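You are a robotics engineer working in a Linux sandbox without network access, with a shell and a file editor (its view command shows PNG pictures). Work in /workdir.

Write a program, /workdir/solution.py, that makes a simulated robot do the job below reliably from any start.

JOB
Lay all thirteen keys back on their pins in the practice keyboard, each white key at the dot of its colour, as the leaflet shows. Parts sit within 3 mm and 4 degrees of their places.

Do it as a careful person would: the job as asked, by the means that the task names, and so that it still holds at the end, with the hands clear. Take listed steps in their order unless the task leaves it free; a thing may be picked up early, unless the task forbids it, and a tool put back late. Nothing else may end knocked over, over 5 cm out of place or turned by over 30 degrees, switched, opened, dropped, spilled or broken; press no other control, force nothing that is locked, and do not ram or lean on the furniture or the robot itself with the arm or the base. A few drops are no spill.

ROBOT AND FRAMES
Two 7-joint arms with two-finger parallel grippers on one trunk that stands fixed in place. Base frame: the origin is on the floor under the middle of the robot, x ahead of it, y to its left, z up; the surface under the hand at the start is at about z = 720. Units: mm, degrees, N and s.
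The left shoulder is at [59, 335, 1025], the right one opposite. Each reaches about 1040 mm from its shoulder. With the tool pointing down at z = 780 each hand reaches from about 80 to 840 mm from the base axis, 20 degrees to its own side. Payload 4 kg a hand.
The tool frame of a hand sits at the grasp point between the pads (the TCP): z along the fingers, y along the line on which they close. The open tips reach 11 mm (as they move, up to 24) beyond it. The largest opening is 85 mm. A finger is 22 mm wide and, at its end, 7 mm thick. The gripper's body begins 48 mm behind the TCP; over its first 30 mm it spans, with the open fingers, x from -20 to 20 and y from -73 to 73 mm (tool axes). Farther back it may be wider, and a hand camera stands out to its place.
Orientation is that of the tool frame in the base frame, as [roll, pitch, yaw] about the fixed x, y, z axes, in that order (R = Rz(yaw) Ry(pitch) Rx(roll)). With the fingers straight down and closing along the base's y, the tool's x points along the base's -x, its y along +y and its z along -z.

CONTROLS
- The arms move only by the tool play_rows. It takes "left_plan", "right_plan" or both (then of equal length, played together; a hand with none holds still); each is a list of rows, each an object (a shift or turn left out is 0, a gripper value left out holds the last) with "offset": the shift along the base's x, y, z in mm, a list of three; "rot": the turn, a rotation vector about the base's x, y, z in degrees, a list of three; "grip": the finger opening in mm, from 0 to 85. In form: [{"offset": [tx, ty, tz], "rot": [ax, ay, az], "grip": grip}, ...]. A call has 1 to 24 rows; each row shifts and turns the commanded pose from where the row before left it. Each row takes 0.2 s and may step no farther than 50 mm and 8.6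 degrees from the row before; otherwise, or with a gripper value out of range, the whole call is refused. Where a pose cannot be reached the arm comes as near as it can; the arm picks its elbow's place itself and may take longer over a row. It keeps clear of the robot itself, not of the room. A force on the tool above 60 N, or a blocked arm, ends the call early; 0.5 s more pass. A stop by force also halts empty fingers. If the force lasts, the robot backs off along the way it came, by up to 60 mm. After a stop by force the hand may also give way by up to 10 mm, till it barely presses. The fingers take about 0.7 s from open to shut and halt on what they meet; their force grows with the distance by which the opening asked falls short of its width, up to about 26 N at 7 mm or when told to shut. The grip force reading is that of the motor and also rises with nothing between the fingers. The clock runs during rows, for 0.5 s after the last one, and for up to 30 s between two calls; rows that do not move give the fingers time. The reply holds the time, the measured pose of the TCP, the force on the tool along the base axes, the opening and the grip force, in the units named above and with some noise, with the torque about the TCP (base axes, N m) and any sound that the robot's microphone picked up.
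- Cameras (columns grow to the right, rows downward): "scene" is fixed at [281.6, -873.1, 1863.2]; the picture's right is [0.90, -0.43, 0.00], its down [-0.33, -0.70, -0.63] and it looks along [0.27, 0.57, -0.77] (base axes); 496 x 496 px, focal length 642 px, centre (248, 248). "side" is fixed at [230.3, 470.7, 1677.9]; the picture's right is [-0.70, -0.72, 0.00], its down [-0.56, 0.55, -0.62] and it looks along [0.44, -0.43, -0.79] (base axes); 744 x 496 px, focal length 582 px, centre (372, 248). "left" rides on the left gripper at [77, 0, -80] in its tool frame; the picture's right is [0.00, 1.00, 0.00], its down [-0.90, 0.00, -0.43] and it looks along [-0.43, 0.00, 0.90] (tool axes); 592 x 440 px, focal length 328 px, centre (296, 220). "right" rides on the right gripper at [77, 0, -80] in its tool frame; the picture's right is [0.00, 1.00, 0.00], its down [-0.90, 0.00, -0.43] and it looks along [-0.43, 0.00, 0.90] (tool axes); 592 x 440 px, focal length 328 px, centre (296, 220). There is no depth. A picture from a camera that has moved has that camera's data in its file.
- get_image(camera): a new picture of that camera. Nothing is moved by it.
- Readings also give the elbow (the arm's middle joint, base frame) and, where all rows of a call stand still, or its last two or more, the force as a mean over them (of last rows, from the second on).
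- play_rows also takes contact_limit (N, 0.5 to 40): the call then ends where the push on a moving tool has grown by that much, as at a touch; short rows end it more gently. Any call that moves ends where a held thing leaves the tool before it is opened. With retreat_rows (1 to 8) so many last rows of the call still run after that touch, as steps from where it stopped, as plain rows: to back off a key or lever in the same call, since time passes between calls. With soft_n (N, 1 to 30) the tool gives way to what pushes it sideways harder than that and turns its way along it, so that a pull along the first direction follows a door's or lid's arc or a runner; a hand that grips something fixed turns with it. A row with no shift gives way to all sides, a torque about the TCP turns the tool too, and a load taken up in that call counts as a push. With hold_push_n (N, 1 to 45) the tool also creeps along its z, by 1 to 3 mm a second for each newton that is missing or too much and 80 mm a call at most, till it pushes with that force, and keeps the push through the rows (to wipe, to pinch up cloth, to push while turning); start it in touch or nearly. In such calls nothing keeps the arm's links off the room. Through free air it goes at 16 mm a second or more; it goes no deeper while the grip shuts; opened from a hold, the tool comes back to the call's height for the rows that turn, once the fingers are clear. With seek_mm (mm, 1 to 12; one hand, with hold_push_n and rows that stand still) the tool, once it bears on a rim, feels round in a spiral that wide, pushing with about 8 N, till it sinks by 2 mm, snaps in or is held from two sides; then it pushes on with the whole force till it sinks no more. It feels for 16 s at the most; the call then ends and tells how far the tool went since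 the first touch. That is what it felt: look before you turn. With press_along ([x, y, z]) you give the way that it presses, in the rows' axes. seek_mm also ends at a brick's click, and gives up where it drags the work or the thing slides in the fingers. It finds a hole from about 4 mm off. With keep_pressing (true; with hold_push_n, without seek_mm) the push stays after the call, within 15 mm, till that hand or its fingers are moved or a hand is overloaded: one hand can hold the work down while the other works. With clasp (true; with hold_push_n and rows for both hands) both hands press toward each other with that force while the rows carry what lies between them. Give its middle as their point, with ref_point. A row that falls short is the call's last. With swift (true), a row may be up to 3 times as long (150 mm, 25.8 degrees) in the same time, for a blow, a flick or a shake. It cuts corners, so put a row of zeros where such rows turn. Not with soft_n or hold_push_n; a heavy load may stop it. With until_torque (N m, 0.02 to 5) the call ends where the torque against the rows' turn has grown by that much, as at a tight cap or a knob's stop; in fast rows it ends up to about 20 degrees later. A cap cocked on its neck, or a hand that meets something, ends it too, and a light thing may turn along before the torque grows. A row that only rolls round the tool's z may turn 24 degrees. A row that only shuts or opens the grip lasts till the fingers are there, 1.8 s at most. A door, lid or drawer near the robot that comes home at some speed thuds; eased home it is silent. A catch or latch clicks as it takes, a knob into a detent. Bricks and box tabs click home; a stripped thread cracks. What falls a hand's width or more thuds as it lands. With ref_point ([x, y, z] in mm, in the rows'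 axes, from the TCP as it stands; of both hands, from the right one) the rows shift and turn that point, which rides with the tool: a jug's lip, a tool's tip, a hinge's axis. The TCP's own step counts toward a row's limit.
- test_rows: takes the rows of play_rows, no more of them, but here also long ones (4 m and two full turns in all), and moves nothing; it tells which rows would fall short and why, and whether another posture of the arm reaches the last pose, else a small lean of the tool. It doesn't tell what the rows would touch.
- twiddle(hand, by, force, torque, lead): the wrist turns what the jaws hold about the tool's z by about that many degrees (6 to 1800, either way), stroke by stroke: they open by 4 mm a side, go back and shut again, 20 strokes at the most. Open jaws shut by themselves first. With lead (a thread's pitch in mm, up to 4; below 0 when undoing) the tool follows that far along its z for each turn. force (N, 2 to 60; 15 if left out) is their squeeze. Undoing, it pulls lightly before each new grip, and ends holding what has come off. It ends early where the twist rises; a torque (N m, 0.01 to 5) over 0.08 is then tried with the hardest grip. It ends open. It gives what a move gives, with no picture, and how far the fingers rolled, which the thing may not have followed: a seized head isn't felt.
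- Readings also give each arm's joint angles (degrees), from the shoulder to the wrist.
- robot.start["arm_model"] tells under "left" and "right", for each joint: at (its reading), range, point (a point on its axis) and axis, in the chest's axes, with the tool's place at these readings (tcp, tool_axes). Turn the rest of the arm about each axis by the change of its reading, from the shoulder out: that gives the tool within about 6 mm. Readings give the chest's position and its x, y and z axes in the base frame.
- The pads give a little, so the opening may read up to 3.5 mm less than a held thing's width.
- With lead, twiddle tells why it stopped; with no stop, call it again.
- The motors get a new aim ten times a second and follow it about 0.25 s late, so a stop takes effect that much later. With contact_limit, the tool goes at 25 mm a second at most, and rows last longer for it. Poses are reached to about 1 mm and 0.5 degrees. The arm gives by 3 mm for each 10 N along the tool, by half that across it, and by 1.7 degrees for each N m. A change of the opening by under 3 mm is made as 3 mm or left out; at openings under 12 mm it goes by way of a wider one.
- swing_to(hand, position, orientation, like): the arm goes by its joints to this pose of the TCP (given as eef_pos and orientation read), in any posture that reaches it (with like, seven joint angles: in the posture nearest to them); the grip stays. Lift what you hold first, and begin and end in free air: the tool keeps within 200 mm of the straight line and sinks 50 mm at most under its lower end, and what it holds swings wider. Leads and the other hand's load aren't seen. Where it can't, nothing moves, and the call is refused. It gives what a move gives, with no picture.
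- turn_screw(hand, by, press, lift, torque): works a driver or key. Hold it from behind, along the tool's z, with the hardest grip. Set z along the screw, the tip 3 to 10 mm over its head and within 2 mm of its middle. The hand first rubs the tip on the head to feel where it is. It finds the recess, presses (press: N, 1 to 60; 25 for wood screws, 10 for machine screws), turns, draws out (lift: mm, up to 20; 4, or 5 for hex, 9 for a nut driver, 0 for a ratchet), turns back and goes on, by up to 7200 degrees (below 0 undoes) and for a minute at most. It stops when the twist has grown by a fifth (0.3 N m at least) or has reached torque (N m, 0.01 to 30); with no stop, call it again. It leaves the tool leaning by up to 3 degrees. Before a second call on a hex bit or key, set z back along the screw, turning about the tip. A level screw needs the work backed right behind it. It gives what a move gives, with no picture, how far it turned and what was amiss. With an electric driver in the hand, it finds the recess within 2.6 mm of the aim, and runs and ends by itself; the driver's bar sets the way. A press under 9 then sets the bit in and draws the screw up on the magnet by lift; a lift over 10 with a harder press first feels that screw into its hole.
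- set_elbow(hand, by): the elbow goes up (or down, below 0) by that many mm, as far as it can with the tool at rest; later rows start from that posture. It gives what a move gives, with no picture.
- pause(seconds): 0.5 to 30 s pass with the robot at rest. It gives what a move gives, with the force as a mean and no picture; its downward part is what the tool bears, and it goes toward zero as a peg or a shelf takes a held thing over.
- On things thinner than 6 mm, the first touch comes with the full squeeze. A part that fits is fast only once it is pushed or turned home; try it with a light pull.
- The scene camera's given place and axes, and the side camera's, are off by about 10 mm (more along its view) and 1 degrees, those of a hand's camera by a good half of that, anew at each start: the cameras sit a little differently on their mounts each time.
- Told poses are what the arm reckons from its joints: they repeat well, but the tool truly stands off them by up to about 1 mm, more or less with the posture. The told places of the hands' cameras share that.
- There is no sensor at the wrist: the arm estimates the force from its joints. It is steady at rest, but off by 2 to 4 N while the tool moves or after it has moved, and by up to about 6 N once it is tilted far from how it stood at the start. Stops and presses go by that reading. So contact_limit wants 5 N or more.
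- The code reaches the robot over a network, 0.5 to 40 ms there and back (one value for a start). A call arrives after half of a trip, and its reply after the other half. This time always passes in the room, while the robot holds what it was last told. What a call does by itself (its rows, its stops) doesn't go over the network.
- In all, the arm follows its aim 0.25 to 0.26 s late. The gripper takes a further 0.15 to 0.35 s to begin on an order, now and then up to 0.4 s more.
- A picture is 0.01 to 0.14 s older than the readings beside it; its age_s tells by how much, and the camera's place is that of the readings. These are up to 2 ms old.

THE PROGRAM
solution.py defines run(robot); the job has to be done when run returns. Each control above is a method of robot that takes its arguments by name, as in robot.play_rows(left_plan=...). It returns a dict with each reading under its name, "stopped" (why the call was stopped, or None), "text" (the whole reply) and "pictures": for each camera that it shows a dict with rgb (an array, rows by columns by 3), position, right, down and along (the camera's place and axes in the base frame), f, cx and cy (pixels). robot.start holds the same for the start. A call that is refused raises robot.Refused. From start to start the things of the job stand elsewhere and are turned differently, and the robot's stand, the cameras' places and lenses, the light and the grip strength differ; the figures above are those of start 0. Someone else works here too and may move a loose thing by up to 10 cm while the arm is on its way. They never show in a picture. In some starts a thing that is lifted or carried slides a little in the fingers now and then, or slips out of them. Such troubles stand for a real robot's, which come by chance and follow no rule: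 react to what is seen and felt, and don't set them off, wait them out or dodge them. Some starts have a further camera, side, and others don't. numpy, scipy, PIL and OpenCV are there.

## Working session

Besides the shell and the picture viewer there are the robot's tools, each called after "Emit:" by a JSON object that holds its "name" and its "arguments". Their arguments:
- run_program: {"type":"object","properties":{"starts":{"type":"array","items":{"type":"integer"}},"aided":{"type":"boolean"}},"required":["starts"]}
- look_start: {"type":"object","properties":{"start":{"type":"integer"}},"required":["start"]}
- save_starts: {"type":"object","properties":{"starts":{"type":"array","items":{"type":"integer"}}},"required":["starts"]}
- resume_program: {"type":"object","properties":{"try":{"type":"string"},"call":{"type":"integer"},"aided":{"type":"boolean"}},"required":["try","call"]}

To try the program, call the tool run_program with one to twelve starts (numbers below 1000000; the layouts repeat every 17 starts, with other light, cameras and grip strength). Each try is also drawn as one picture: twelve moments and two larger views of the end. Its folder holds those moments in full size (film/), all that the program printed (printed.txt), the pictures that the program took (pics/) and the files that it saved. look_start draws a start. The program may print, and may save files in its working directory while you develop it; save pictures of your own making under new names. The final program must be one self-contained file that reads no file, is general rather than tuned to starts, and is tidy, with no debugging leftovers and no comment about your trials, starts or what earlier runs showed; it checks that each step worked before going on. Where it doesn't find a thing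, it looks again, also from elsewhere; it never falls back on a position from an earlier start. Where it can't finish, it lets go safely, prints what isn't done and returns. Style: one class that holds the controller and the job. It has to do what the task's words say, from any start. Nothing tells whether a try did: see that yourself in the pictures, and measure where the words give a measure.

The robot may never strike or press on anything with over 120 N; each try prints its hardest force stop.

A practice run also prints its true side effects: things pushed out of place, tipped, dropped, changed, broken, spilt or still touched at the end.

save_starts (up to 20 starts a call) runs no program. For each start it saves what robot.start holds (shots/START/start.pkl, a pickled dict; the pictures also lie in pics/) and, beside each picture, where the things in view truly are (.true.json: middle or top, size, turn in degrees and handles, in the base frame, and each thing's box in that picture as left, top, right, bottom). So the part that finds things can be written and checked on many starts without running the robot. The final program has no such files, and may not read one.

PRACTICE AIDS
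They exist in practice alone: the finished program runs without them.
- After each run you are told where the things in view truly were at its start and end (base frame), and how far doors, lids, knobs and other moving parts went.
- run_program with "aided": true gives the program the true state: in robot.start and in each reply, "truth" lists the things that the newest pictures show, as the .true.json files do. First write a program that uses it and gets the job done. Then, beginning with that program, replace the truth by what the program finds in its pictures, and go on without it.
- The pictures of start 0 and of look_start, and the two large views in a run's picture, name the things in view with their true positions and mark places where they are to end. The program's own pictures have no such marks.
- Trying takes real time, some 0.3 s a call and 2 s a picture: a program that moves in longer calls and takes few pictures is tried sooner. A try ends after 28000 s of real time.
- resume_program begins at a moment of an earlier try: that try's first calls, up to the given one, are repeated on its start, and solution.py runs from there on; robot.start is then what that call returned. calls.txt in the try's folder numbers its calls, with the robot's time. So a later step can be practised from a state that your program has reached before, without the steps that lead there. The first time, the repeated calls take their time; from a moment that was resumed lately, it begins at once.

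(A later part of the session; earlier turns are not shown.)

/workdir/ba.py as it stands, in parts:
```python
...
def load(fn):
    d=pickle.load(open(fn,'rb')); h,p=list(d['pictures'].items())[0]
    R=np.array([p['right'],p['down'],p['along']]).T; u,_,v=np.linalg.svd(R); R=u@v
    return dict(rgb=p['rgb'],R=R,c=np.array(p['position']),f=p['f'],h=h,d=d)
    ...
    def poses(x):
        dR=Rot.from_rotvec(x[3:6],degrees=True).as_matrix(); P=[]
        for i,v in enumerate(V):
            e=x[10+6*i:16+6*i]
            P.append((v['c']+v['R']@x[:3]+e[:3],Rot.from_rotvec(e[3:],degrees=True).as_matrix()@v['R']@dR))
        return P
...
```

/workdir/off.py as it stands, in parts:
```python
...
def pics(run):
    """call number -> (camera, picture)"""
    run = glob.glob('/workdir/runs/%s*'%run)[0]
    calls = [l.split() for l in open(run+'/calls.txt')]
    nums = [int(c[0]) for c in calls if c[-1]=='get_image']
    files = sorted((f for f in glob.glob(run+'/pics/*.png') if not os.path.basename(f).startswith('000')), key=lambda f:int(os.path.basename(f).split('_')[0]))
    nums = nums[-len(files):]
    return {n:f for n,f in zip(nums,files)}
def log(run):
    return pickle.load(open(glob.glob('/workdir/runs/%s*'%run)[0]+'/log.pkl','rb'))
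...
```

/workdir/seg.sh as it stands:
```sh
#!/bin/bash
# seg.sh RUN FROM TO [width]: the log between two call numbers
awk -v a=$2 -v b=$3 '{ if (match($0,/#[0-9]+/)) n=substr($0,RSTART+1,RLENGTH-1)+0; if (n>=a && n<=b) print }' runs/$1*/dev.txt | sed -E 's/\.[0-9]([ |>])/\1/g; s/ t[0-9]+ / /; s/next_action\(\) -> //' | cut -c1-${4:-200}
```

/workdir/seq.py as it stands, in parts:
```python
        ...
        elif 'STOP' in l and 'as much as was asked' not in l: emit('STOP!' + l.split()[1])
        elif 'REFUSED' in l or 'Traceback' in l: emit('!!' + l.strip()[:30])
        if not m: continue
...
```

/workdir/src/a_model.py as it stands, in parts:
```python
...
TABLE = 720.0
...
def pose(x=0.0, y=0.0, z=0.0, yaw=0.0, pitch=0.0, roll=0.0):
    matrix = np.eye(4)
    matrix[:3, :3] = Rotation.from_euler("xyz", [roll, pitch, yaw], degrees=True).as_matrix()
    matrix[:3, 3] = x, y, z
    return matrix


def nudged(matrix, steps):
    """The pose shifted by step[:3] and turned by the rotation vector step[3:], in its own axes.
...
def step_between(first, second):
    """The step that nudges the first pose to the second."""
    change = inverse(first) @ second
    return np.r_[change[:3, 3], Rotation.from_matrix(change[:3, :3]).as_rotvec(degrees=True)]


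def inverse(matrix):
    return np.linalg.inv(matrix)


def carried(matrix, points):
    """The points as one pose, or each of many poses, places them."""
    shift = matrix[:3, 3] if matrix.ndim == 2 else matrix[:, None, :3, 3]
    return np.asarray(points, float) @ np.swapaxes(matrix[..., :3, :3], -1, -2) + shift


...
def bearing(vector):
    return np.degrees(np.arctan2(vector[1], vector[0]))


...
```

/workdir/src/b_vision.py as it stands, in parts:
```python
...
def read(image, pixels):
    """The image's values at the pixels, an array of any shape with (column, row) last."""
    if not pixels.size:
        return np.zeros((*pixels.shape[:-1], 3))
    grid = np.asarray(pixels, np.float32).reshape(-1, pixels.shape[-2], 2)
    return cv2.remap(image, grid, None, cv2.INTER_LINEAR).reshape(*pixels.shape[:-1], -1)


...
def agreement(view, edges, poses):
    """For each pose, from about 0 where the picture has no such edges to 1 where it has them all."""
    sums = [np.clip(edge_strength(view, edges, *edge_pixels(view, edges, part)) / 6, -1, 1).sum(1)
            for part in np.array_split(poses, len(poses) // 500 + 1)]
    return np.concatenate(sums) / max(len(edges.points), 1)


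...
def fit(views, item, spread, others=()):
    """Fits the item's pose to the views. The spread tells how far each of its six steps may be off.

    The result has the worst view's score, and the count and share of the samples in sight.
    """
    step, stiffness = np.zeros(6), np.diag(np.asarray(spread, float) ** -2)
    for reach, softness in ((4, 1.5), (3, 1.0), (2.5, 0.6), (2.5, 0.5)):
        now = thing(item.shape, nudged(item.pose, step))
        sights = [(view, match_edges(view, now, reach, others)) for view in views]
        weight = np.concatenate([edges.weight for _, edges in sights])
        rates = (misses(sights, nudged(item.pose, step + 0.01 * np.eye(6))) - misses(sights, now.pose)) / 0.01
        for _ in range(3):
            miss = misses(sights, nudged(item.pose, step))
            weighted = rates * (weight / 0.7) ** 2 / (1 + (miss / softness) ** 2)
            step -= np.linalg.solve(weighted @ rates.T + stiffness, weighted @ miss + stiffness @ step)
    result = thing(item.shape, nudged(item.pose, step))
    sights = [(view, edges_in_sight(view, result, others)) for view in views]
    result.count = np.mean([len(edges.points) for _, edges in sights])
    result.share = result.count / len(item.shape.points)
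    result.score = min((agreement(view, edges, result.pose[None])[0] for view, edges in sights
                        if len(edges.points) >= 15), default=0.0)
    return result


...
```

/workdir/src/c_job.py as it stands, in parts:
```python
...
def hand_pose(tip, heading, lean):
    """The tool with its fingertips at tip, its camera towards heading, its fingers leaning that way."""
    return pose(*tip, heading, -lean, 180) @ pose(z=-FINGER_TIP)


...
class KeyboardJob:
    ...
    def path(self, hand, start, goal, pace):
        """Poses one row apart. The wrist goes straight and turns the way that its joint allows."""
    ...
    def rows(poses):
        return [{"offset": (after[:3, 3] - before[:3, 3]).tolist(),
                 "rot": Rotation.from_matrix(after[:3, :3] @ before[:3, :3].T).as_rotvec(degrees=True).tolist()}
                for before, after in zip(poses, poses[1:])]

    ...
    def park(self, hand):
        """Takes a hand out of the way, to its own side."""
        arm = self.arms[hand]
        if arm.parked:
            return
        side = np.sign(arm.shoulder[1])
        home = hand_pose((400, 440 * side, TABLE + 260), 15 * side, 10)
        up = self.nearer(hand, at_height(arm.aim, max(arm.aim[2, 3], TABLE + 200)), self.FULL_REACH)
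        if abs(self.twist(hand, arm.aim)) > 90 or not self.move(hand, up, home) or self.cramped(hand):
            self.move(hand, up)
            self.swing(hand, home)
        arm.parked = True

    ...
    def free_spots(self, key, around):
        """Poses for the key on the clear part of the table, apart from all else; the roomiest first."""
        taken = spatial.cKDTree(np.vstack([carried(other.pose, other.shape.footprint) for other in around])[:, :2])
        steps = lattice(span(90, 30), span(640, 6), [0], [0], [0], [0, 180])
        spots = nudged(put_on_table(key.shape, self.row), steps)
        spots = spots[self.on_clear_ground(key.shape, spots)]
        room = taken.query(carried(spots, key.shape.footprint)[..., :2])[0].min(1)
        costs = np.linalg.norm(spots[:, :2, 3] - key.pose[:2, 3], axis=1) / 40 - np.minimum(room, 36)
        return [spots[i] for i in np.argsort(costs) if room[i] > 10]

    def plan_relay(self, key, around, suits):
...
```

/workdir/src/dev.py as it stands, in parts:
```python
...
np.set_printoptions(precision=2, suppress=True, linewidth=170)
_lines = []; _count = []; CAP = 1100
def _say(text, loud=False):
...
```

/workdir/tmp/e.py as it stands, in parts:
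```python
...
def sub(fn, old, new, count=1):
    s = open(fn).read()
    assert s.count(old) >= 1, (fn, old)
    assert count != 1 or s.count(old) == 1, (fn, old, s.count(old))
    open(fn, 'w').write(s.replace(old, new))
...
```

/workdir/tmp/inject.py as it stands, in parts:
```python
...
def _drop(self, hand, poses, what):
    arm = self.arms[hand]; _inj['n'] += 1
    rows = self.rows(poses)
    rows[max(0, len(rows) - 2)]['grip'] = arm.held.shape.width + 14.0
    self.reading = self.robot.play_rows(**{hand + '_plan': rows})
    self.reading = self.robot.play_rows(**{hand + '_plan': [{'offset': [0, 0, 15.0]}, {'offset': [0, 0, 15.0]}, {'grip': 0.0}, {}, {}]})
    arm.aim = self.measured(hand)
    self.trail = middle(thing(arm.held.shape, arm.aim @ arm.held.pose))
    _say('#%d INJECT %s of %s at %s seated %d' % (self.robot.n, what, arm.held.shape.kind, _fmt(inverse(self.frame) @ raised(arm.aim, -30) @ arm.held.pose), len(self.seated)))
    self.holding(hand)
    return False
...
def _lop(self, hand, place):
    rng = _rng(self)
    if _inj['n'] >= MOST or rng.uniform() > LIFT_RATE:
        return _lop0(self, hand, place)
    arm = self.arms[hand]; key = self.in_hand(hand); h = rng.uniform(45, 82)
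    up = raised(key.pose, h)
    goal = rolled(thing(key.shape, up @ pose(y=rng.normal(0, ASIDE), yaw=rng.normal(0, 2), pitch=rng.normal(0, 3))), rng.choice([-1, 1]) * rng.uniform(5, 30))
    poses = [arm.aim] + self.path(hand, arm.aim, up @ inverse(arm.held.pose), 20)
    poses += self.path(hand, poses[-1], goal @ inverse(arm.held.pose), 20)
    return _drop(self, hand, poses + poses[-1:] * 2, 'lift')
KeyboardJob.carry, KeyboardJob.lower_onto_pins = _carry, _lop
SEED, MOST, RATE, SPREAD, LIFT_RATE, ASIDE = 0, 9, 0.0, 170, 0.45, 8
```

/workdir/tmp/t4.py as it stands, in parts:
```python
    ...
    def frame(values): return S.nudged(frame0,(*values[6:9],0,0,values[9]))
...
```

```bash
cd /workdir && ./seg.sh 015_start69 276 335 210 | grep -v -E "check_hold|frame_in|sits|on_pins|search_at|set_down"; echo;  ./seg.sh 015_start77 152 220 200 | grep -v -E "check_hold|frame_in|sits|on_pins|set_down|inspect|lower_onto"
```

```text
#279 [roll black/1<687 357 721|0 -1 3> plan(left c=12 tip=[  0. -10.  10.] 180 -55 90>)] 
#282 swing(left, <648 344 910|178 -55 94>) -> True 
#291 take(black/1<687 356 721|0 -1 3>, plan(left c=12 tip=[  0. -10.  10.] 180 -55 90>)) -> False s=0.72 n=52 w=25 q=[22.5, 77.3, 2.6, 40.1, 46.1, 91.4, -126.8]
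#291 roll(black/1<687 356 721|0 -1 3>, plan(left c=12 tip=[  0. -10.  10.] 180 -55 90>)) -> False 
   fallen [293, 295, 297]: black/1<758 412 723|1 0 2> s=1.00 n=74 -> black/1<759 412 719|0 -0 1> s=0.95 n=79 merit 0.95
#297 [relay black/1<759 412 721|-0 -0 1> plan(left c=10 tip=[29. -0.  5.] 180 -15 0>)] 
#305 take(black/1<760 413 721|0 -0 1>, plan(left c=10 tip=[29. -0.  5.] 180 -15 0>)) -> True s=0.94 n=41 w=18 q=[-21.1, 68.7, -36.1, 57.3, 42.9, 48.8, -16.9]
#311 relay(black/1<760 413 721|0 -0 1>, plan(left c=10 tip=[29. -0.  5.] 180 -15 0>)) -> True 
   fallen [313, 315, 317]: black/1<747 349 718|1 -2 3> s=0.99 n=92 -> black/1<747 349 719|-0 -1 3> s=0.97 n=83 merit 0.97
#317 [relay black/1<747 349 721|0 -1 3> plan(left c=11 tip=[37. -0.  5.] 180 -15 0>)] 
#325 take(black/1<748 349 721|0 -1 3>, plan(left c=11 tip=[37. -0.  5.] 180 -15 0>)) -> True s=0.89 n=39 w=18 q=[-14.8, 66.5, -32.4, 60.6, 41.7, 46.7, -25.1]
#331 relay(black/1<748 349 721|0 -1 3>, plan(left c=11 tip=[37. -0.  5.] 180 -15 0>)) -> True 
   fallen [333, 335, 337]: black/1<747 349 718|1 -1 3> s=0.99 n=92 -> black/1<746 349 720|-0 -1 3> s=0.96 n=83 merit 0.96

#153 search_at([683.41 251.07 720.  ]) -> None missing []; high C/0(687,-330,3) E/0(669,60,3) A/0(696,-234,2) black/0(705,-285,7) black/0(697,-435,7) black/0(707,107,4) black/0(683,250,7) G/0(653,218,
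#153 [drag black/0<693 251 720|0 -0 7> s=1.00 n=79 plan(left c=2 tip=[-26.   0.  18.] 180 0 0>)] 
   STOP #159 stopped in row 6 (left hand): the force on the tool changed by as much as was asked; the c
#159 move(left, <667 247 755|180 -0 7>) -> False at <668 247 774|180 -0 7> q=[21.9, 59.0, 31.0, 67.7, -30.3, 61.0, 3.3] F=[-0.1, 1.0, 2.6]
#160 stroke(left, <727 254 774|180 -0 7>) -> True <728 255 774|179 -0 7>[-0.5, -0.7, 6.2]
#161 drag(black/0<693 250 720|-0 -0 7> s=1.00 n=79, plan(left c=2 tip=[-26.   0.  18.] 180 0 0>)) -> True 
#163 search_at([683.47 249.79 720.  ]) -> None missing []; high C/0(687,-330,3) E/0(669,60,3) A/0(696,-234,2) black/0(705,-285,7) black/0(697,-435,7) black/0(707,107,4) G/0(653,218,5) black/0(743,257,
#163 [lay{'place': 3} black/0<752 258 720|-0 -0 7> s=0.99 n=79 plan(left c=19 tip=[39.  0.  8.] 180 -25 0>)] 
#171 take(black/0<752 259 720|0 -0 7> s=0.99 n=79, plan(left c=19 tip=[39.  0.  8.] 180 -25 0>)) -> True s=0.96 n=42 w=12 q=[21.2, 61.6, 26.9, 72.9, -34.2, 27.5, 7.2]
#182 lay(black/0<752 259 720|0 -0 7> s=0.99 n=79, plan(left c=19 tip=[39.  0.  8.] 180 -25 0>)) -> True 
#182 [relay E/0<683 55 720|-0 -0 3> s=1.00 n=115 plan(left c=25 tip=[-64.   0.  12.] 180 -10 180>)] 
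#191 take(E/0<684 56 720|-0 0 2> s=1.00 n=115, plan(left c=25 tip=[-64.   0.  12.] 180 -10 180>)) -> True s=1.00 n=36 w=12 q=[21.4, 67.7, -7.4, 46.2, 2.6, 75.2, 151.6]
#198 relay(E/0<684 56 720|-0 0 2> s=1.00 n=115, plan(left c=25 tip=[-64.   0.  12.] 180 -10 180>)) -> True 
#200 search_at([714.22 274.16 720.  ]) -> None missing []; high C/0(687,-330,3) A/0(696,-234,2) black/0(705,-285,7) black/0(697,-435,7) black/0(707,107,4) G/0(653,219,5) E/0(714,273,-174) F/0(673,-483
#200 [lay{'place': 4} E/0<699 276 720|-0 0 -174> s=1.00 n=123 plan(left c=36 tip=[44.  0.  6.] 180 -15 0>)] 
#209 take(E/0<699 276 720|-0 -0 -174> s=1.00 n=123, plan(left c=36 tip=[44.  0.  6.] 180 -15 0>)) -> True s=0.98 n=42 w=12 q=[1.4, 70.1, -8.2, 43.1, 4.8, 81.9, 167.5]
   REFUSED play_rows the rows must be a list of 1 to 24 entries
#217 swing(left, <396 438 1003|180 -10 15>) -> True 
real 579 s, cpu 56 s, sim 413 s
```

```bash
cd /workdir && cat > mont2.py <<'EOF'
"""mont2.py RUN n1 n2 ...: montage of a run's pictures by dev call number"""
import sys, cv2, numpy as np
from off import pics
P = pics(sys.argv[1]); ims = []
for n in sys.argv[2:]:
    im = cv2.imread(P[int(n)]); cv2.putText(im, n, (5, 20), 0, 0.7, (0, 0, 255), 2); ims.append(im)
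c = 2 if len(ims) in (2, 4) else min(3, len(ims))
while len(ims) % c: ims.append(ims[0] * 0)
cv2.imwrite('/workdir/tmp/m.png', np.vstack([np.hstack(ims[i:i + c]) for i in range(0, len(ims), c)]))
EOF
python3 - <<'EOF'
from off import *
L=log('015_start69')
for n in range(279,292):
    name,kw,o=L[n-1]
    if name=='get_image': print(n,name,[(t['centre'],t['yaw'],t['tilt']) for t in o['truth'] if t['name']=='black key' and t['centre'][1]>300])
    else: print(n,name,o['left_eef_pos'],o['left_gripper_width'],o['left_ft_force'],o['stopped'])
EOF
python3 mont2.py 015_start83 338 340 342
```

```text
279 get_image [([678.0, 351.0, 726.0], 82.0, 90)]
280 play_rows [689.0, 328.8, 835.6] 25.9 [0.5, -0.5, 1.6] None
281 play_rows [648.3, 344.7, 910.1] 25.9 [1.0, 0.3, -0.2] None
282 swing_to [648.5, 344.5, 910.3] 25.9 [0.4, 0.4, -0.7] None
283 play_rows [688.6, 328.0, 835.2] 25.9 [0.3, 0.1, 1.6] None
284 get_image [([678.0, 351.0, 726.0], 82.0, 90)]
285 play_rows [688.5, 323.4, 785.2] 25.9 [-0.2, 0.8, 2.0] None
286 get_image [([678.0, 351.0, 726.0], 82.0, 90)]
287 play_rows [689.0, 323.0, 775.6] 25.9 [0.5, 0.9, 2.0] None
288 play_rows [688.6, 326.8, 745.1] 25.9 [-0.2, 0.2, 1.0] None
289 play_rows [688.6, 326.8, 745.1] 0.0 [-0.2, 0.4, 0.8] None
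290 play_rows [688.6, 326.8, 745.1] 25.9 [-0.1, 0.1, 1.0] None
291 play_rows [688.5, 327.2, 795.1] 25.9 [0.8, 2.0, 0.7] None
```

View /workdir/tmp/m.png

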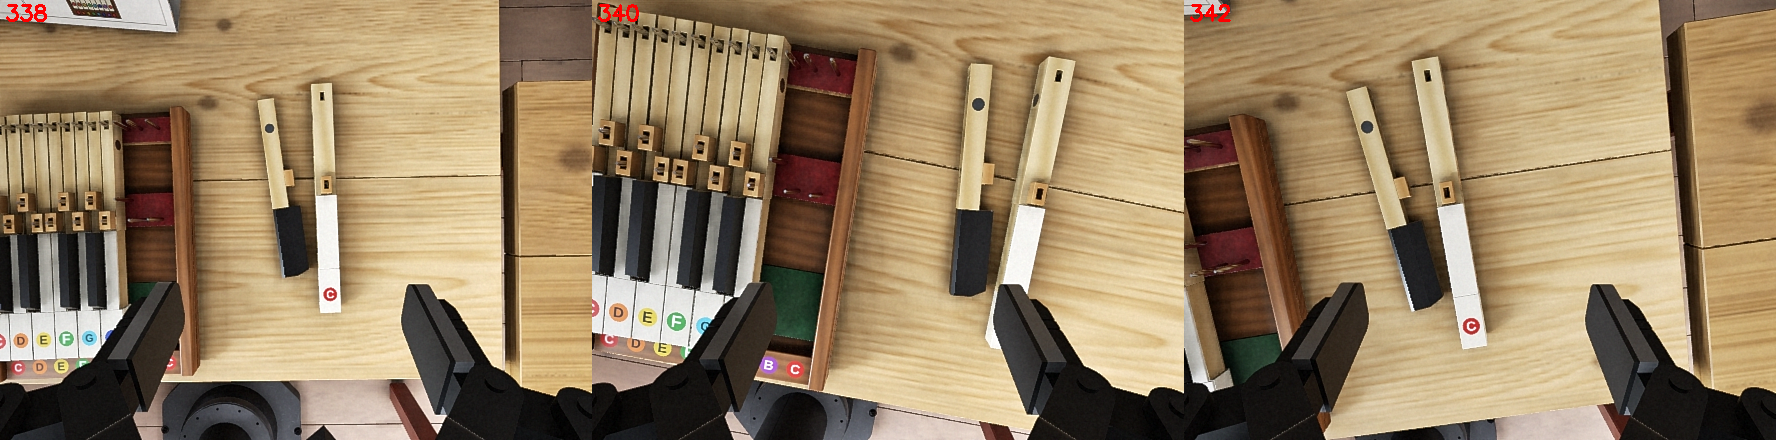

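```bash
cd /workdir
cat tmp/ed1.py > tmp/e.py && cat >> tmp/e.py <<'EOF'
sub(C, '''        """Takes a hand out of the way, to its own side."""''', '''        """Takes a hand out of the way to its own side, and further round if the frame lies on that side."""''')
sub(C, '''        home = hand_pose((400, 440 * side, TABLE + 260), 15 * side, 10)
''', '''        aside = 0 if self.frame is None else side * bearing(self.frame[:2, 3])
        heading = side * np.clip(2 * aside, 17, 75)
        home = hand_pose(carried(pose(*arm.shoulder[:2], TABLE + 260, heading), (360, 0, 0)), heading, 10)
''')
sub(C, '''        costs = np.linalg.norm(spots[:, :2, 3] - key.pose[:2, 3], axis=1) / 40 - np.minimum(room, 36)
''', '''        costs = np.linalg.norm(spots[:, :2, 3] - key.pose[:2, 3], axis=1) / 40 - np.minimum(room, 36)
        costs -= 2 * spots[:, :3, 0] @ self.frame[:3, 0]
''')
sub(B, '''    The result has the worst view's score, and the count and share of the samples in sight.''', '''    The result has the views' mean score, and the count and share of the samples in sight.''')
sub(B, '''    result.score = min((agreement(view, edges, result.pose[None])[0] for view, edges in sights
                        if len(edges.points) >= 15), default=0.0)
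''', '''    scores = [agreement(view, edges, result.pose[None])[0] for view, edges in sights if len(edges.points) >= 15]
    result.score = np.mean(scores) if scores else 0.0
''')
EOF
python3 tmp/e.py
python3 - <<'EOF'
s=open('/workdir/tmp/inject.py').read()
s=s.replace("    self.reading = self.robot.play_rows(**{hand + '_plan': rows})\n","    for i in range(0, len(rows), 24): self.reading = self.robot.play_rows(**{hand + '_plan': rows[i:i + 24]})\n")
s=s.replace("    poses += self.path(hand, poses[-1], goal @ inverse(arm.held.pose), 20)\n","    poses += [nudged(poses[-1], k / 6 * step_between(poses[-1], goal @ inverse(arm.held.pose))) for k in range(1, 7)]\n")
s=s.replace("0, 9, 0.0, 170, 0.45, 8","1, 4, 0.3, 130, 0.0, 8")
open('/workdir/tmp/inject.py','w').write(s)
EOF
sed -i 's/CAP = 1100/CAP = 850/' src/dev.py
python3 - <<'EOF'
import json,glob
for s in range(17):
    f=glob.glob('/workdir/shots/%d/pics/*.true.json'%s)
    T={}
    for g in f:
        d=json.load(open(g)); d=d if isinstance(d,list) else d['things']
        for t in d: T[(t['name'],tuple(t['centre']))]=t
    print(s,[ (n[9:14],int(c[0]),int(c[1])) for n,c in T if n.startswith('keyboard')], [(n.split()[-1],int(c[0]),int(c[1]),int(T[n,c]['foot_top_z'][1])) for n,c in T if 'key' not in n][:4])
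EOF
./build.sh dev tmp/inject.py
```

```text
0 [('frame', 653, -43)] []
1 [('frame', 713, -106)] []
2 [('frame', 490, 522)] []
3 [('frame', 667, -135)] []
4 [('frame', 492, -462), ('leafl', 729, -643)] []
5 [('frame', 563, -434)] []
6 [('frame', 666, -51)] []
7 [('frame', 703, 1)] []
8 [('frame', 543, -471)] []
9 [('frame', 676, -83)] []
10 [('frame', 693, 35)] []
11 [('frame', 689, -102)] [('dinghy', 634, 487, 736)]
12 [('frame', 692, -121)] [('ballast', 615, 565, 750), ('cabin', 618, 665, 756)]
13 [('frame', 686, -16)] [('dinghy', 569, 573, 736)]
14 [('frame', 682, -98)] []
15 [('frame', 511, -417)] []
16 [('frame', 699, 36)] [('dinghy', 495, 616, 736)]
loads in 0.4s
```

Emit:
{"name": "run_program", "arguments": {"starts": [85,87,89,92,95,97,99,100], "aided": true}}

```text
start 85: the program ran to its end; ended at 1424 s after 741 calls; force stops 0; side effects: none; picture: runs/016_start85/film.png
truly, at the start (base frame, mm): keyboard frame middle [653.0, -43.0, 750.0], turned -96.0 degrees; white key middle [755.0, 334.0, 734.0], turned -92.0 degrees; black key middle [721.0, 146.0, 735.0], turned -94.0 degrees; white key middle [675.0, -375.0, 734.0], turned -94.0 degrees; black key middle [743.0, -276.0, 735.0], turned -95.0 degrees; white key middle [664.0, 99.0, 734.0], turned -96.0 degrees; white key middle [665.0, -467.0, 734.0], turned -104.0 degrees; black key middle [769.0, 470.0, 735.0], turned -122.0 degrees; white key middle [697.0, 256.0, 734.0], turned -94.0 degrees; black key middle [706.0, 298.0, 735.0], turned -95.0 degrees; white key middle [723.0, -224.0, 734.0], turned -96.0 degrees; black key middle [672.0, -409.0, 735.0], turned -95.0 degrees; white key middle [646.0, 200.0, 734.0], turned -90.0 degrees; white key middle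 [679.0, -315.0, 734.0], turned -92.0 degrees
truly, at the end (base frame, mm): keyboard frame middle [653.0, -43.0, 750.0], turned -96.0 degrees; white key middle [673.0, 38.0, 760.0], turned -96.0 degrees; black key middle [694.0, -3.0, 761.0], turned -96.0 degrees; white key middle [671.0, 14.0, 760.0], turned -96.0 degrees; black key middle [690.0, -43.0, 761.0], turned -96.0 degrees; white key middle [668.0, -9.0, 760.0], turned -96.0 degrees; white key middle [666.0, -32.0, 760.0], turned -96.0 degrees; black key middle [696.0, 25.0, 761.0], turned -96.0 degrees; white key middle [663.0, -56.0, 760.0], turned -96.0 degrees; black key middle [684.0, -97.0, 761.0], turned -96.0 degrees; white key middle [661.0, -79.0, 760.0], turned -96.0 degrees; black key middle [687.0, -70.0, 761.0], turned -96.0 degrees; white key middle [658.0, -103.0, 760.0], turned -96.0 degrees; white key middle [656.0, -126.0, 760.0], turned -96.0 degrees; white dinghy middle [604.0, 540.0, 728.0], turned -95.0 degrees; steel ballast middle [611.0, 635.0, 735.0], turned -95.0 degrees
   fallen [42, 44, 46]: black/0<773.4 333.8 708.4|4.7 -3.1 6.9> s=0.72 n=76 -> black/0<769.5 325.4 722.9|-25.3
All thirteen keys sit on their pins.
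real 1897 s, cpu 271 s, sim 1424 s

start 87: the program ran to its end; ended at 1532 s after 742 calls; force stops 0; side effects: none; picture: runs/016_start87/film.png
truly, at the start (base frame, mm): keyboard frame middle [490.0, 522.0, 750.0], turned -48.0 degrees; white key middle [244.0, 868.0, 734.0], turned -40.0 degrees; black key middle [371.0, 695.0, 735.0], turned -48.0 degrees; white key middle [711.0, 310.0, 734.0], turned -41.0 degrees; black key middle [659.0, 401.0, 735.0], turned -42.0 degrees; white key middle [353.0, 600.0, 734.0], turned -43.0 degrees; white key middle [793.0, 267.0, 734.0], turned -49.0 degrees; black key middle [86.0, 911.0, 735.0], turned -62.0 degrees; white key middle [247.0, 709.0, 734.0], turned -44.0 degrees; black key middle [240.0, 781.0, 735.0], turned -40.0 degrees; white key middle [571.0, 379.0, 734.0], turned -45.0 degrees; black key middle [750.0, 291.0, 735.0], turned -44.0 degrees; white key middle [295.0, 683.0, 734.0], turned -47.0 degrees; white key middle [699.0, 379.0, 734.0], turned -40.0 degrees; keyboard leaflet middle [694.0, 766.0, 853.0], turned -57.0 degrees
truly, at the end (base frame, mm): keyboard frame middle [436.0, 478.0, 750.0], turned -47.0 degrees; white key middle [388.0, 546.0, 760.0], turned -47.0 degrees; black key middle [413.0, 556.0, 761.0], turned -47.0 degrees; white key middle [404.0, 528.0, 760.0], turned -47.0 degrees; black key middle [659.0, 401.0, 735.0], turned -42.0 degrees; white key middle [353.0, 600.0, 734.0], turned -44.0 degrees; white key middle [793.0, 267.0, 734.0], turned -49.0 degrees; black key middle [283.0, 691.0, 732.0], turned 134.0 degrees; white key middle [246.0, 709.0, 734.0], turned -44.0 degrees; black key middle [317.0, 587.0, 735.0], turned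 -47.0 degrees; white key middle [571.0, 379.0, 734.0], turned -45.0 degrees; black key middle [750.0, 291.0, 735.0], turned -44.0 degrees; white key middle [297.0, 680.0, 734.0], turned -45.0 degrees; white key middle [699.0, 379.0, 734.0], turned -40.0 degrees; white dinghy middle [-29.0, 837.0, 728.0], turned -44.0 degrees; steel ballast middle [-97.0, 903.0, 735.0], turned -44.0 degrees
#18 t37 calibrate(left) -> False None <484.6 522.3 720.0|0.0 0.0 42.3>
Not laid on their pins: D#, E, F, F#, G, G#, A, A#, B, high C
real 1916 s, cpu 347 s, sim 1532 s

start 89: the program ran to its end; ended at 1259 s after 696 calls; force stops 0; side effects: none; picture: runs/016_start89/film.png
truly, at the start (base frame, mm): keyboard frame middle [492.0, -462.0, 750.0], turned -137.0 degrees; white key middle [793.0, -201.0, 734.0], turned -135.0 degrees; black key middle [644.0, -339.0, 735.0], turned -136.0 degrees; white key middle [277.0, -681.0, 734.0], turned -134.0 degrees; black key middle [363.0, -605.0, 735.0], turned -139.0 degrees; white key middle [613.0, -364.0, 734.0], turned -139.0 degrees; white key middle [237.0, -780.0, 734.0], turned -130.0 degrees; black key middle [833.0, -114.0, 735.0], turned -127.0 degrees; white key middle [727.0, -256.0, 734.0], turned -136.0 degrees; black key middle [768.0, -245.0, 735.0], turned -138.0 degrees; white key middle [365.0, -541.0, 734.0], turned -137.0 degrees; black key middle [267.0, -732.0, 735.0], turned -135.0 degrees; white key middle [651.0, -260.0, 734.0], turned -137.0 degrees; white key middle [351.0, -660.0, 734.0], turned -135.0 degrees; keyboard leaflet middle [729.0, -643.0, 853.0], turned -140.0 degrees
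truly, at the end (base frame, mm): keyboard frame middle [492.0, -462.0, 750.0], turned -137.0 degrees; white key middle [560.0, -414.0, 760.0], turned -137.0 degrees; black key middle [570.0, -440.0, 761.0], turned -137.0 degrees; white key middle [543.0, -430.0, 760.0], turned -138.0 degrees; black key middle [550.0, -459.0, 761.0], turned -138.0 degrees; white key middle [526.0, -446.0, 760.0], turned -138.0 degrees; white key middle [509.0, -463.0, 760.0], turned -138.0 degrees; black key middle [500.0, -505.0, 761.0], turned -137.0 degrees; white key middle [491.0, -478.0, 760.0], turned -138.0 degrees; black key middle [599.0, -405.0, 735.0], turned -137.0 degrees; white key middle [474.0, -494.0, 760.0], turned -138.0 degrees; black key middle [519.0, -487.0, 761.0], turned -137.0 degrees; white key middle [456.0, -510.0, 760.0], turned -137.0 degrees; white key middle [439.0, -526.0, 760.0], turned -138.0 degrees
   fallen [41, 43, 45]: low C/3<675.6 -334.1 719.8|2.4 0.2 -48.3> s=1.00 n=93 -> low C/3<675.0 -334.2 720.7|1.
Not laid on their pins: A#
real 1782 s, cpu 261 s, sim 1259 s

start 92: the program ran to its end; ended at 1790 s after 856 calls; force stops 0; side effects: none; picture: runs/016_start92/film.png
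truly, at the start (base frame, mm): keyboard frame middle [703.0, 1.0, 750.0], turned 88.0 degrees; white key middle [675.0, 398.0, 734.0], turned -84.0 degrees; black key middle [725.0, 224.0, 735.0], turned -87.0 degrees; white key middle [670.0, -296.0, 734.0], turned -83.0 degrees; black key middle [735.0, -198.0, 735.0], turned -86.0 degrees; white key middle [682.0, 154.0, 734.0], turned -87.0 degrees; white key middle [761.0, -409.0, 734.0], turned -80.0 degrees; black key middle [661.0, 455.0, 735.0], turned -92.0 degrees; white key middle [645.0, 304.0, 734.0], turned -88.0 degrees; black key middle [691.0, 352.0, 735.0], turned -92.0 degrees; white key middle [701.0, -152.0, 734.0], turned -87.0 degrees; black key middle [774.0, -349.0, 735.0], turned -86.0 degrees; white key middle [717.0, 263.0, 734.0], turned -87.0 degrees; white key middle [665.0, -239.0, 734.0], turned -88.0 degrees; thumb nut middle [426.0, -949.0, 878.0], turned -87.0 degrees; kindling tray middle [430.0, -823.0, 735.0], turned -87.0 degrees
truly, at the end (base frame, mm): keyboard frame middle [709.0, -35.0, 750.0], turned 81.0 degrees; white key middle [685.0, -115.0, 760.0], turned 81.0 degrees; black key middle [672.0, -33.0, 761.0], turned 80.0 degrees; white key middle [689.0, -92.0, 760.0], turned 81.0 degrees; black key middle [666.0, -74.0, 761.0], turned 81.0 degrees; white key middle [692.0, -68.0, 760.0], turned 81.0 degrees; white key middle [696.0, -45.0, 760.0], turned 81.0 degrees; black key middle [681.0, -12.0, 786.0], turned 73.0 degrees; white key middle [710.0, 32.0, 770.0], turned 117.0 degrees; black key middle [688.0, 61.0, 780.0], turned 96.0 degrees; white key middle [700.0, -162.0, 734.0], turned -93.0 degrees; black key middle [662.0, -102.0, 761.0], turned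 80.0 degrees; white key middle [717.0, 263.0, 734.0], turned -87.0 degrees; white key middle [665.0, -239.0, 734.0], turned -88.0 degrees; white dinghy middle [547.0, 585.0, 728.0], turned -87.0 degrees; steel ballast middle [542.0, 679.0, 735.0], turned -87.0 degrees
   fallen [45, 47, 49]: E/0<696.1 148.7 721.3|-2.7 0.8 2.6> s=1.00 n=99 -> E/0<695.6 148.6 720.7|-1.4 0.2 3.1>
The robot refused a move: cap
Not laid on their pins: G, G#, A, A#, B, high C
real 2426 s, cpu 416 s, sim 1790 s

start 95: the program ran to its end; ended at 1532 s after 855 calls; force stops 0; side effects: none; picture: runs/016_start95/film.png
truly, at the start (base frame, mm): keyboard frame middle [693.0, 35.0, 750.0], turned -88.0 degrees; white key middle [694.0, 438.0, 734.0], turned -78.0 degrees; black key middle [729.0, 244.0, 735.0], turned -86.0 degrees; white key middle [699.0, -267.0, 734.0], turned -87.0 degrees; black key middle [663.0, -165.0, 735.0], turned -87.0 degrees; white key middle [660.0, 192.0, 734.0], turned -87.0 degrees; white key middle [799.0, -374.0, 734.0], turned -78.0 degrees; black key middle [694.0, 583.0, 735.0], turned -63.0 degrees; white key middle [672.0, 331.0, 734.0], turned -86.0 degrees; black key middle [692.0, 381.0, 735.0], turned -83.0 degrees; white key middle [732.0, -115.0, 734.0], turned -84.0 degrees; black key middle [750.0, -318.0, 735.0], turned -86.0 degrees; white key middle [645.0, 278.0, 734.0], turned -84.0 degrees; white key middle [742.0, -209.0, 734.0], turned -87.0 degrees
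truly, at the end (base frame, mm): keyboard frame middle [638.0, 21.0, 750.0], turned -88.0 degrees; white key middle [647.0, 104.0, 760.0], turned -88.0 degrees; black key middle [675.0, 26.0, 761.0], turned -88.0 degrees; white key middle [648.0, 80.0, 760.0], turned -88.0 degrees; black key middle [676.0, -2.0, 761.0], turned -87.0 degrees; white key middle [649.0, 56.0, 760.0], turned -88.0 degrees; white key middle [650.0, 33.0, 760.0], turned -88.0 degrees; black key middle [672.0, 95.0, 761.0], turned -88.0 degrees; white key middle [651.0, 10.0, 760.0], turned -88.0 degrees; black key middle [674.0, 67.0, 761.0], turned -88.0 degrees; white key middle [685.0, -147.0, 730.0], turned -179.0 degrees; black key middle [750.0, -318.0, 735.0], turned -86.0 degrees; white key middle [645.0, 278.0, 734.0], turned -84.0 degrees; white key middle [742.0, -209.0, 734.0], turned -87.0 degrees; white dinghy middle [522.0, 610.0, 728.0], turned -84.0 degrees; steel ballast middle [511.0, 704.0, 735.0], turned -84.0 degrees
#21 t48 calibrate(left) -> False None <695.7 32.3 720.0|0.0 0.0 1.0>
The robot refused a move: cap
Not laid on their pins: A, A#, B, high C
real 2020 s, cpu 298 s, sim 1532 s

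start 97: the program ran to its end; ended at 1615 s after 853 calls; force stops 0; side effects: none; picture: runs/016_start97/film.png
truly, at the start (base frame, mm): keyboard frame middle [692.0, -121.0, 750.0], turned -92.0 degrees; white key middle [838.0, 293.0, 734.0], turned -97.0 degrees; black key middle [680.0, 73.0, 735.0], turned -101.0 degrees; white key middle [692.0, -419.0, 734.0], turned -90.0 degrees; black key middle [758.0, -328.0, 735.0], turned -92.0 degrees; white key middle [722.0, 19.0, 734.0], turned -93.0 degrees; white key middle [689.0, -535.0, 734.0], turned -85.0 degrees; black key middle [723.0, 389.0, 735.0], turned -78.0 degrees; white key middle [712.0, 179.0, 734.0], turned -92.0 degrees; black key middle [722.0, 231.0, 735.0], turned -84.0 degrees; white key middle [720.0, -278.0, 734.0], turned -86.0 degrees; black key middle [702.0, -478.0, 735.0], turned -98.0 degrees; white key middle [692.0, 140.0, 734.0], turned -90.0 degrees; white key middle [675.0, -365.0, 734.0], turned -90.0 degrees
truly, at the end (base frame, mm): keyboard frame middle [692.0, -121.0, 750.0], turned -92.0 degrees; white key middle [706.0, -39.0, 760.0], turned -92.0 degrees; black key middle [730.0, -78.0, 761.0], turned -92.0 degrees; white key middle [705.0, -62.0, 760.0], turned -92.0 degrees; black key middle [758.0, -328.0, 735.0], turned -92.0 degrees; white key middle [655.0, 81.0, 728.0], turned -1.0 degrees; white key middle [689.0, -535.0, 734.0], turned -85.0 degrees; black key middle [731.0, -49.0, 761.0], turned -92.0 degrees; white key middle [712.0, 179.0, 734.0], turned -92.0 degrees; black key middle [722.0, 231.0, 735.0], turned -84.0 degrees; white key middle [720.0, -278.0, 734.0], turned -86.0 degrees; black key middle [702.0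, -478.0, 735.0], turned -98.0 degrees; white key middle [692.0, 140.0, 734.0], turned -90.0 degrees; white key middle [675.0, -365.0, 734.0], turned -90.0 degrees; white dinghy middle [611.0, 470.0, 728.0], turned -92.0 degrees; steel ballast middle [615.0, 565.0, 735.0], turned -92.0 degrees
#61 t132 relay(black/0<690.0 71.8 720.0|-0.0 0.0 -11.6> s=1.00 n=79, plan(left c=5.0 tip=[-47.   0.   6.] 180.
The robot refused a move: cap
Not laid on their pins: E, F, F#, G, G#, A, A#, B, high C
real 2098 s, cpu 336 s, sim 1615 s

start 99: the program ran to its end; ended at 651 s after 393 calls; force stops 0; side effects: none; picture: runs/016_start99/film.png
truly, at the start (base frame, mm): keyboard frame middle [682.0, -99.0, 750.0], turned -87.0 degrees; white key middle [663.0, 288.0, 734.0], turned -88.0 degrees; black key middle [693.0, 97.0, 735.0], turned -85.0 degrees; white key middle [675.0, -407.0, 734.0], turned -88.0 degrees; black key middle [699.0, -312.0, 735.0], turned -92.0 degrees; white key middle [648.0, 55.0, 734.0], turned -89.0 degrees; white key middle [725.0, -505.0, 734.0], turned -85.0 degrees; black key middle [724.0, 375.0, 735.0], turned -107.0 degrees; white key middle [686.0, 210.0, 734.0], turned -89.0 degrees; black key middle [710.0, 248.0, 735.0], turned -89.0 degrees; white key middle [713.0, -260.0, 734.0], turned -88.0 degrees; black key middle [714.0, -454.0, 735.0], turned -90.0 degrees; white key middle [685.0, 146.0, 734.0], turned -91.0 degrees; white key middle [718.0, -358.0, 734.0], turned -89.0 degrees
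truly, at the end (base frame, mm): keyboard frame middle [682.0, -99.0, 750.0], turned -87.0 degrees; white key middle [688.0, -16.0, 760.0], turned -87.0 degrees; black key middle [719.0, -94.0, 761.0], turned -87.0 degrees; white key middle [690.0, -40.0, 760.0], turned -87.0 degrees; black key middle [720.0, -120.0, 761.0], turned -87.0 degrees; white key middle [692.0, -63.0, 760.0], turned -87.0 degrees; white key middle [693.0, -86.0, 760.0], turned -87.0 degrees; black key middle [714.0, -24.0, 761.0], turned -87.0 degrees; white key middle [694.0, -110.0, 760.0], turned -87.0 degrees; black key middle [716.0, -52.0, 761.0], turned -87.0 degrees; white key middle [696.0, -133.0, 760.0], turned -87.0 degrees; black key middle [722.0, -146.0, 761.0], turned -87.0 degrees; white key middle [697.0, -157.0, 760.0], turned -87.0 degrees; white key middle [698.0, -180.0, 760.0], turned -87.0 degrees; white dinghy middle [569.0, 485.0, 728.0], turned -89.0 degrees; steel ballast middle [568.0, 580.0, 735.0], turned -89.0 degrees
   fallen [40, 42, 44]: A/0<677.5 296.8 721.4|8.2 -0.4 5.4> s=0.60 n=115 -> A/2<677.0 298.0 721.1|7.4 0.9 5.0>
All thirteen keys sit on their pins.
real 818 s, cpu 55 s, sim 651 s

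start 100: the program ran to its end; ended at 1415 s after 853 calls; force stops 0; side effects: none; picture: runs/016_start100/film.png
truly, at the start (base frame, mm): keyboard frame middle [511.0, -417.0, 750.0], turned -128.0 degrees; white key middle [805.0, -132.0, 734.0], turned -126.0 degrees; black key middle [684.0, -298.0, 735.0], turned -129.0 degrees; white key middle [348.0, -674.0, 734.0], turned -129.0 degrees; black key middle [425.0, -617.0, 735.0], turned -123.0 degrees; white key middle [632.0, -316.0, 734.0], turned -133.0 degrees; white key middle [364.0, -802.0, 734.0], turned -131.0 degrees; black key middle [890.0, -99.0, 735.0], turned -127.0 degrees; white key middle [737.0, -214.0, 734.0], turned -131.0 degrees; black key middle [750.0, -166.0, 735.0], turned -126.0 degrees; white key middle [452.0, -561.0, 734.0], turned -132.0 degrees; black key middle [326.0, -703.0, 735.0], turned -130.0 degrees; white key middle [704.0, -253.0, 734.0], turned -132.0 degrees; white key middle [385.0, -647.0, 734.0], turned -128.0 degrees; keyboard leaflet middle [852.0, -558.0, 853.0], turned -135.0 degrees
truly, at the end (base frame, mm): keyboard frame middle [511.0, -417.0, 750.0], turned -128.0 degrees; white key middle [570.0, -359.0, 760.0], turned -128.0 degrees; black key middle [555.0, -424.0, 780.0], turned 54.0 degrees; white key middle [556.0, -377.0, 760.0], turned -128.0 degrees; black key middle [541.0, -437.0, 761.0], turned -127.0 degrees; white key middle [542.0, -396.0, 760.0], turned -128.0 degrees; white key middle [362.0, -806.0, 734.0], turned -129.0 degrees; black key middle [584.0, -382.0, 761.0], turned -128.0 degrees; white key middle [512.0, -433.0, 760.0], turned -128.0 degrees; black key middle [567.0, -404.0, 761.0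], turned -128.0 degrees; white key middle [498.0, -452.0, 760.0], turned -128.0 degrees; black key middle [525.0, -458.0, 761.0], turned -128.0 degrees; white key middle [483.0, -471.0, 760.0], turned -127.0 degrees; white key middle [417.0, -587.0, 734.0], turned -128.0 degrees
   fallen [32, 34, 36]: black/3<299.9 -663.4 775.3|2.3 -1.2 136.3> s=0.67 n=79 -> black/1<312.4 -648.2 745.2|-
The robot refused a move: cap
Not laid on their pins: F, A#, high C
real 2050 s, cpu 240 s, sim 1415 s
```

```bash
cd /workdir; python3 seq.py 016
```

```text
016_start100 s16 !!REFUSED swing_to it found no w !!REFUSED swing_to it found no w s2 L4 |235:E roll3-257 roll3-283 L1 |320:k s2 |401:k L1 |415:G L3 lay-494 L1 lay-547 lay-581 lay-615 lay-649 SLIP s4 .
016_start85 s7 L2 |105:D drag0 L1 |155:k s23 L2 SLIP |355:k relay1^-388 relay1^ relay0 L1 SLIP |490:k relay0^ L2 drag0 L2 drag3 relay3 SLIP roll3-663 L2 SLIP L1 .
016_start87 s3 L1 |69:k s2 |85:k s23 relay0^ |211:k L1 |244:D relay3^ roll3 L1 drag0 !!REFUSED swing_to it found no w !!REFUSED swing_to it found no w relay0-357 !!REFUSED swing_to it found no w !!REFUSED swing_to it found no w relay0-372 !!REFUSED swing_to it found no w !!REFUSED swing_to it found no w relay0-383 !!REFUSED swing_to it found no w !!REFUSED swing_to it found no w relay0-394 !!REFUSED swing_to it found no w !!REFUSED swing_to it found no w relay0-405 !!REFUSED swing_to it found no w !!REFUSED swing_to it found no w relay0-416 !!REFUSED swing_to it found no w !!REFUSED swing_to it found no w relay0-431 !!REFUSED swing_to it found no w !!REFUSED swing_to it found no w relay0-442 !!REFUSED swing_to it found no w !!REFUSED swing_to it found no w relay0-457 !!REFUSED swing_to it found no w !!REFUSED swing_to it found no w relay0-468 s11 !!REFUSED swing_to it found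 no w !!REFUSED swing_to it found no w relay0-544 !!REFUSED swing_to it found no w !!REFUSED swing_to it found no w relay0-555 !!REFUSED swing_to it found no w !!REFUSED swing_to it found no w relay0-566 !!REFUSED swing_to it found no w !!REFUSED swing_to it found no w relay0-577 !!REFUSED swing_to it found no w !!REFUSED swing_to it found no w relay0-588 s7 drag0-628 s11 drag0-666 !!REFUSED swing_to it found no w !!REFUSED swing_to it found no w relay0-679 !!REFUSED swing_to it found no w !!REFUSED swing_to it found no w relay0-690 !!REFUSED swing_to it found no w !!REFUSED swing_to it found no w relay0-701 .
016_start89 s4 |39:lowC relay0 roll3-73 relay0 L1 |122:k |140:k s3 L1 |231:D s6 relay0^ L2 relay0 L7 NONE481 s18 relay0 L1 NONE681 NONE695 .
016_start92 s6 |61:lowC s5 relay3^ roll3 L3 |198:k s4 relay3^ L4 |344:G s20 relay1-438 s23 |551:k s27 .
016_start95 s4 L2 SLIP L3 |174:F s3 relay1^ roll1 L4 |319:A drag1 relay1 relay1 relay1 relay1 relay1 relay1 relay1 relay1 relay1 relay1 relay1 relay1 relay1 relay1 relay1 relay1 relay1 relay1 relay1 relay1 relay1 relay1 s5 relay1 .
016_start97 s2 |45:lowC relay0 s6 drag0 L2 lay-153 L2 relay3 relay3 relay3 relay3 relay3 relay3 relay3 relay3 relay3 relay3 relay3 relay3 relay3 relay3 relay3 relay3 relay3 relay3 relay3 relay3 relay3 relay3 relay3 relay3 relay3 s3 relay3 relay3 relay3 relay3 relay3 .
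016_start99 s6 |62:lowC relay3 roll3 lay-109 L12 |358:highC SLIP L1 .
```

```bash
cd /workdir && sed -i "s/emit('!!' + l.strip()\[:30\])/emit('!' + l.split()[1][:5])/" seq.py; ./seg.sh 016_start97 196 250 400 | grep -E "search_at|\[relay|fallen" | tail -5; ./seg.sh 016_start95 340 385 330 | grep -E "search_at|\[relay|fallen"| tail -4; echo; ./seg.sh 016_start87 335 358 200 | grep -v search_at
```

```text
#216 [relay E/3<667 76 725|-0 2 -1> plan(left c=8 tip=[25.  0.  5.] 180 -15 0>)] 
   fallen [232, 234, 236]: E/3<668 78 724|6 2 -1> s=1.00 n=96 -> E/3<668 76 724|-0 2 -1> s=1.00 n=94 merit 1.00
#236 search_at([654   82.24 720.  ]) -> None missing []; G/0(712,179,-2) high C/0(675,-365,0) A/0(720,-278,4) black/0(703,-477,-8) black/0(722,231,6) black/0(758,-328,-1) F/0(690,-535,5) B/0(692,140,-1) E/3(655,82,-2)
#236 [relay E/3<668 76 725|0 2 -1> plan(left c=8 tip=[25.  0.  5.] 180 -15 0>)] 
   fallen [252, 254, 256]: E/3<668 78 724|8 1 -1> s=1.00 n=96 -> E/3<668 76 725|-0 2 -1> s=1.00 n=94 merit 1.00
#365 [relay A/1<699 -142 721|0 0 1> plan(right c=10 tip=[33. -0.  5.] 180 -15 0>)] 
   fallen [381, 383, 385]: A/1<698 -142 723|0 1 1> s=1.00 n=101 -> A/1<698 -142 722|1 0 1> s=1.00 n=94 merit 1.00
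#385 search_at([ 684.77 -146.88  720.  ]) -> None missing []; high C/0(741,-210,3) black/0(749,-318,4) B/0(644,278,6) A/1(685,-147,1)
#385 [relay A/1<698 -142 722|0 0 1> plan(right c=10 tip=[25. -0.  6.] 180 -20 0>)] 

#335 swing(left, <152 673 1003|180 -10 75>) -> True 
#341 swing(right, <416 370 910|180 -40 100>) -> True 
#348 swing(right, <365 394 910|180 -40 30>) -> True 
#352 calibrate(right) -> True [-0   1.35  6.55  0.21 -0.29 -1.27] <435 477 720|0 0 44>
#353 move(right, <411 426 850|179 -35 65>) -> False at <298 485 849|180 -41 51> q=[79.0, 64.0, -3.7, 50.0, 40.6, 34.8, -56.0] F=[-1.7, -1.1, 0.0]
   REFUSED swing_to it found no way there; nothing moved
#354 swing(right, <232 459 910|180 -45 42>) -> False 
#355 move(right, <294 459 910|-180 -41 51>) -> False at <275 476 891|179 -42 48> q=[82.8, 59.7, -1.2, 52.2, 40.3, 38.3, -60.3] F=[-2.2, -0.4, 0.6]
   REFUSED swing_to it found no way there; nothing moved
#356 swing(right, <232 459 910|180 -45 42>) -> False 
#357 move(right, <233 511 846|180 -45 42>) -> False at <267 468 902|180 -42 47> q=[83.7, 57.8, -0.5, 54.3, 40.3, 38.6, -61.6] F=[-1.8, -1.5, 0.4]
#357 travel(right, <233 511 846|180 -45 42>) -> False 
#357 approach(black/0<324 594 720|-0 -0 42> s=0.99 n=88, plan(right c=76 tip=[-107.    0.   18.] 180 -45 0>)) -> False s=0.84 n=295
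#357 take(black/0<324 594 720|-0 -0 42> s=0.99 n=88, plan(right c=76 tip=[-107.    0.   18.] 180 -45 0>)) -> False s=0.84 n=295 w=24 q=[83.7, 57.8, -0.5, 54.3, 40.3, 38.6, -61.6]
#357 relay(black/0<324 594 720|-0 -0 42> s=0.99 n=88, plan(right c=76 tip=[-107.    0.   18.] 180 -45 0>)) -> False 
   fallen [361, 363, 365]: black/2<269 687 733|0 3 33> s=0.57 n=94 -> black/2<268 695 721|10 3 33> s=0.52 n=94 merit 0.52
```

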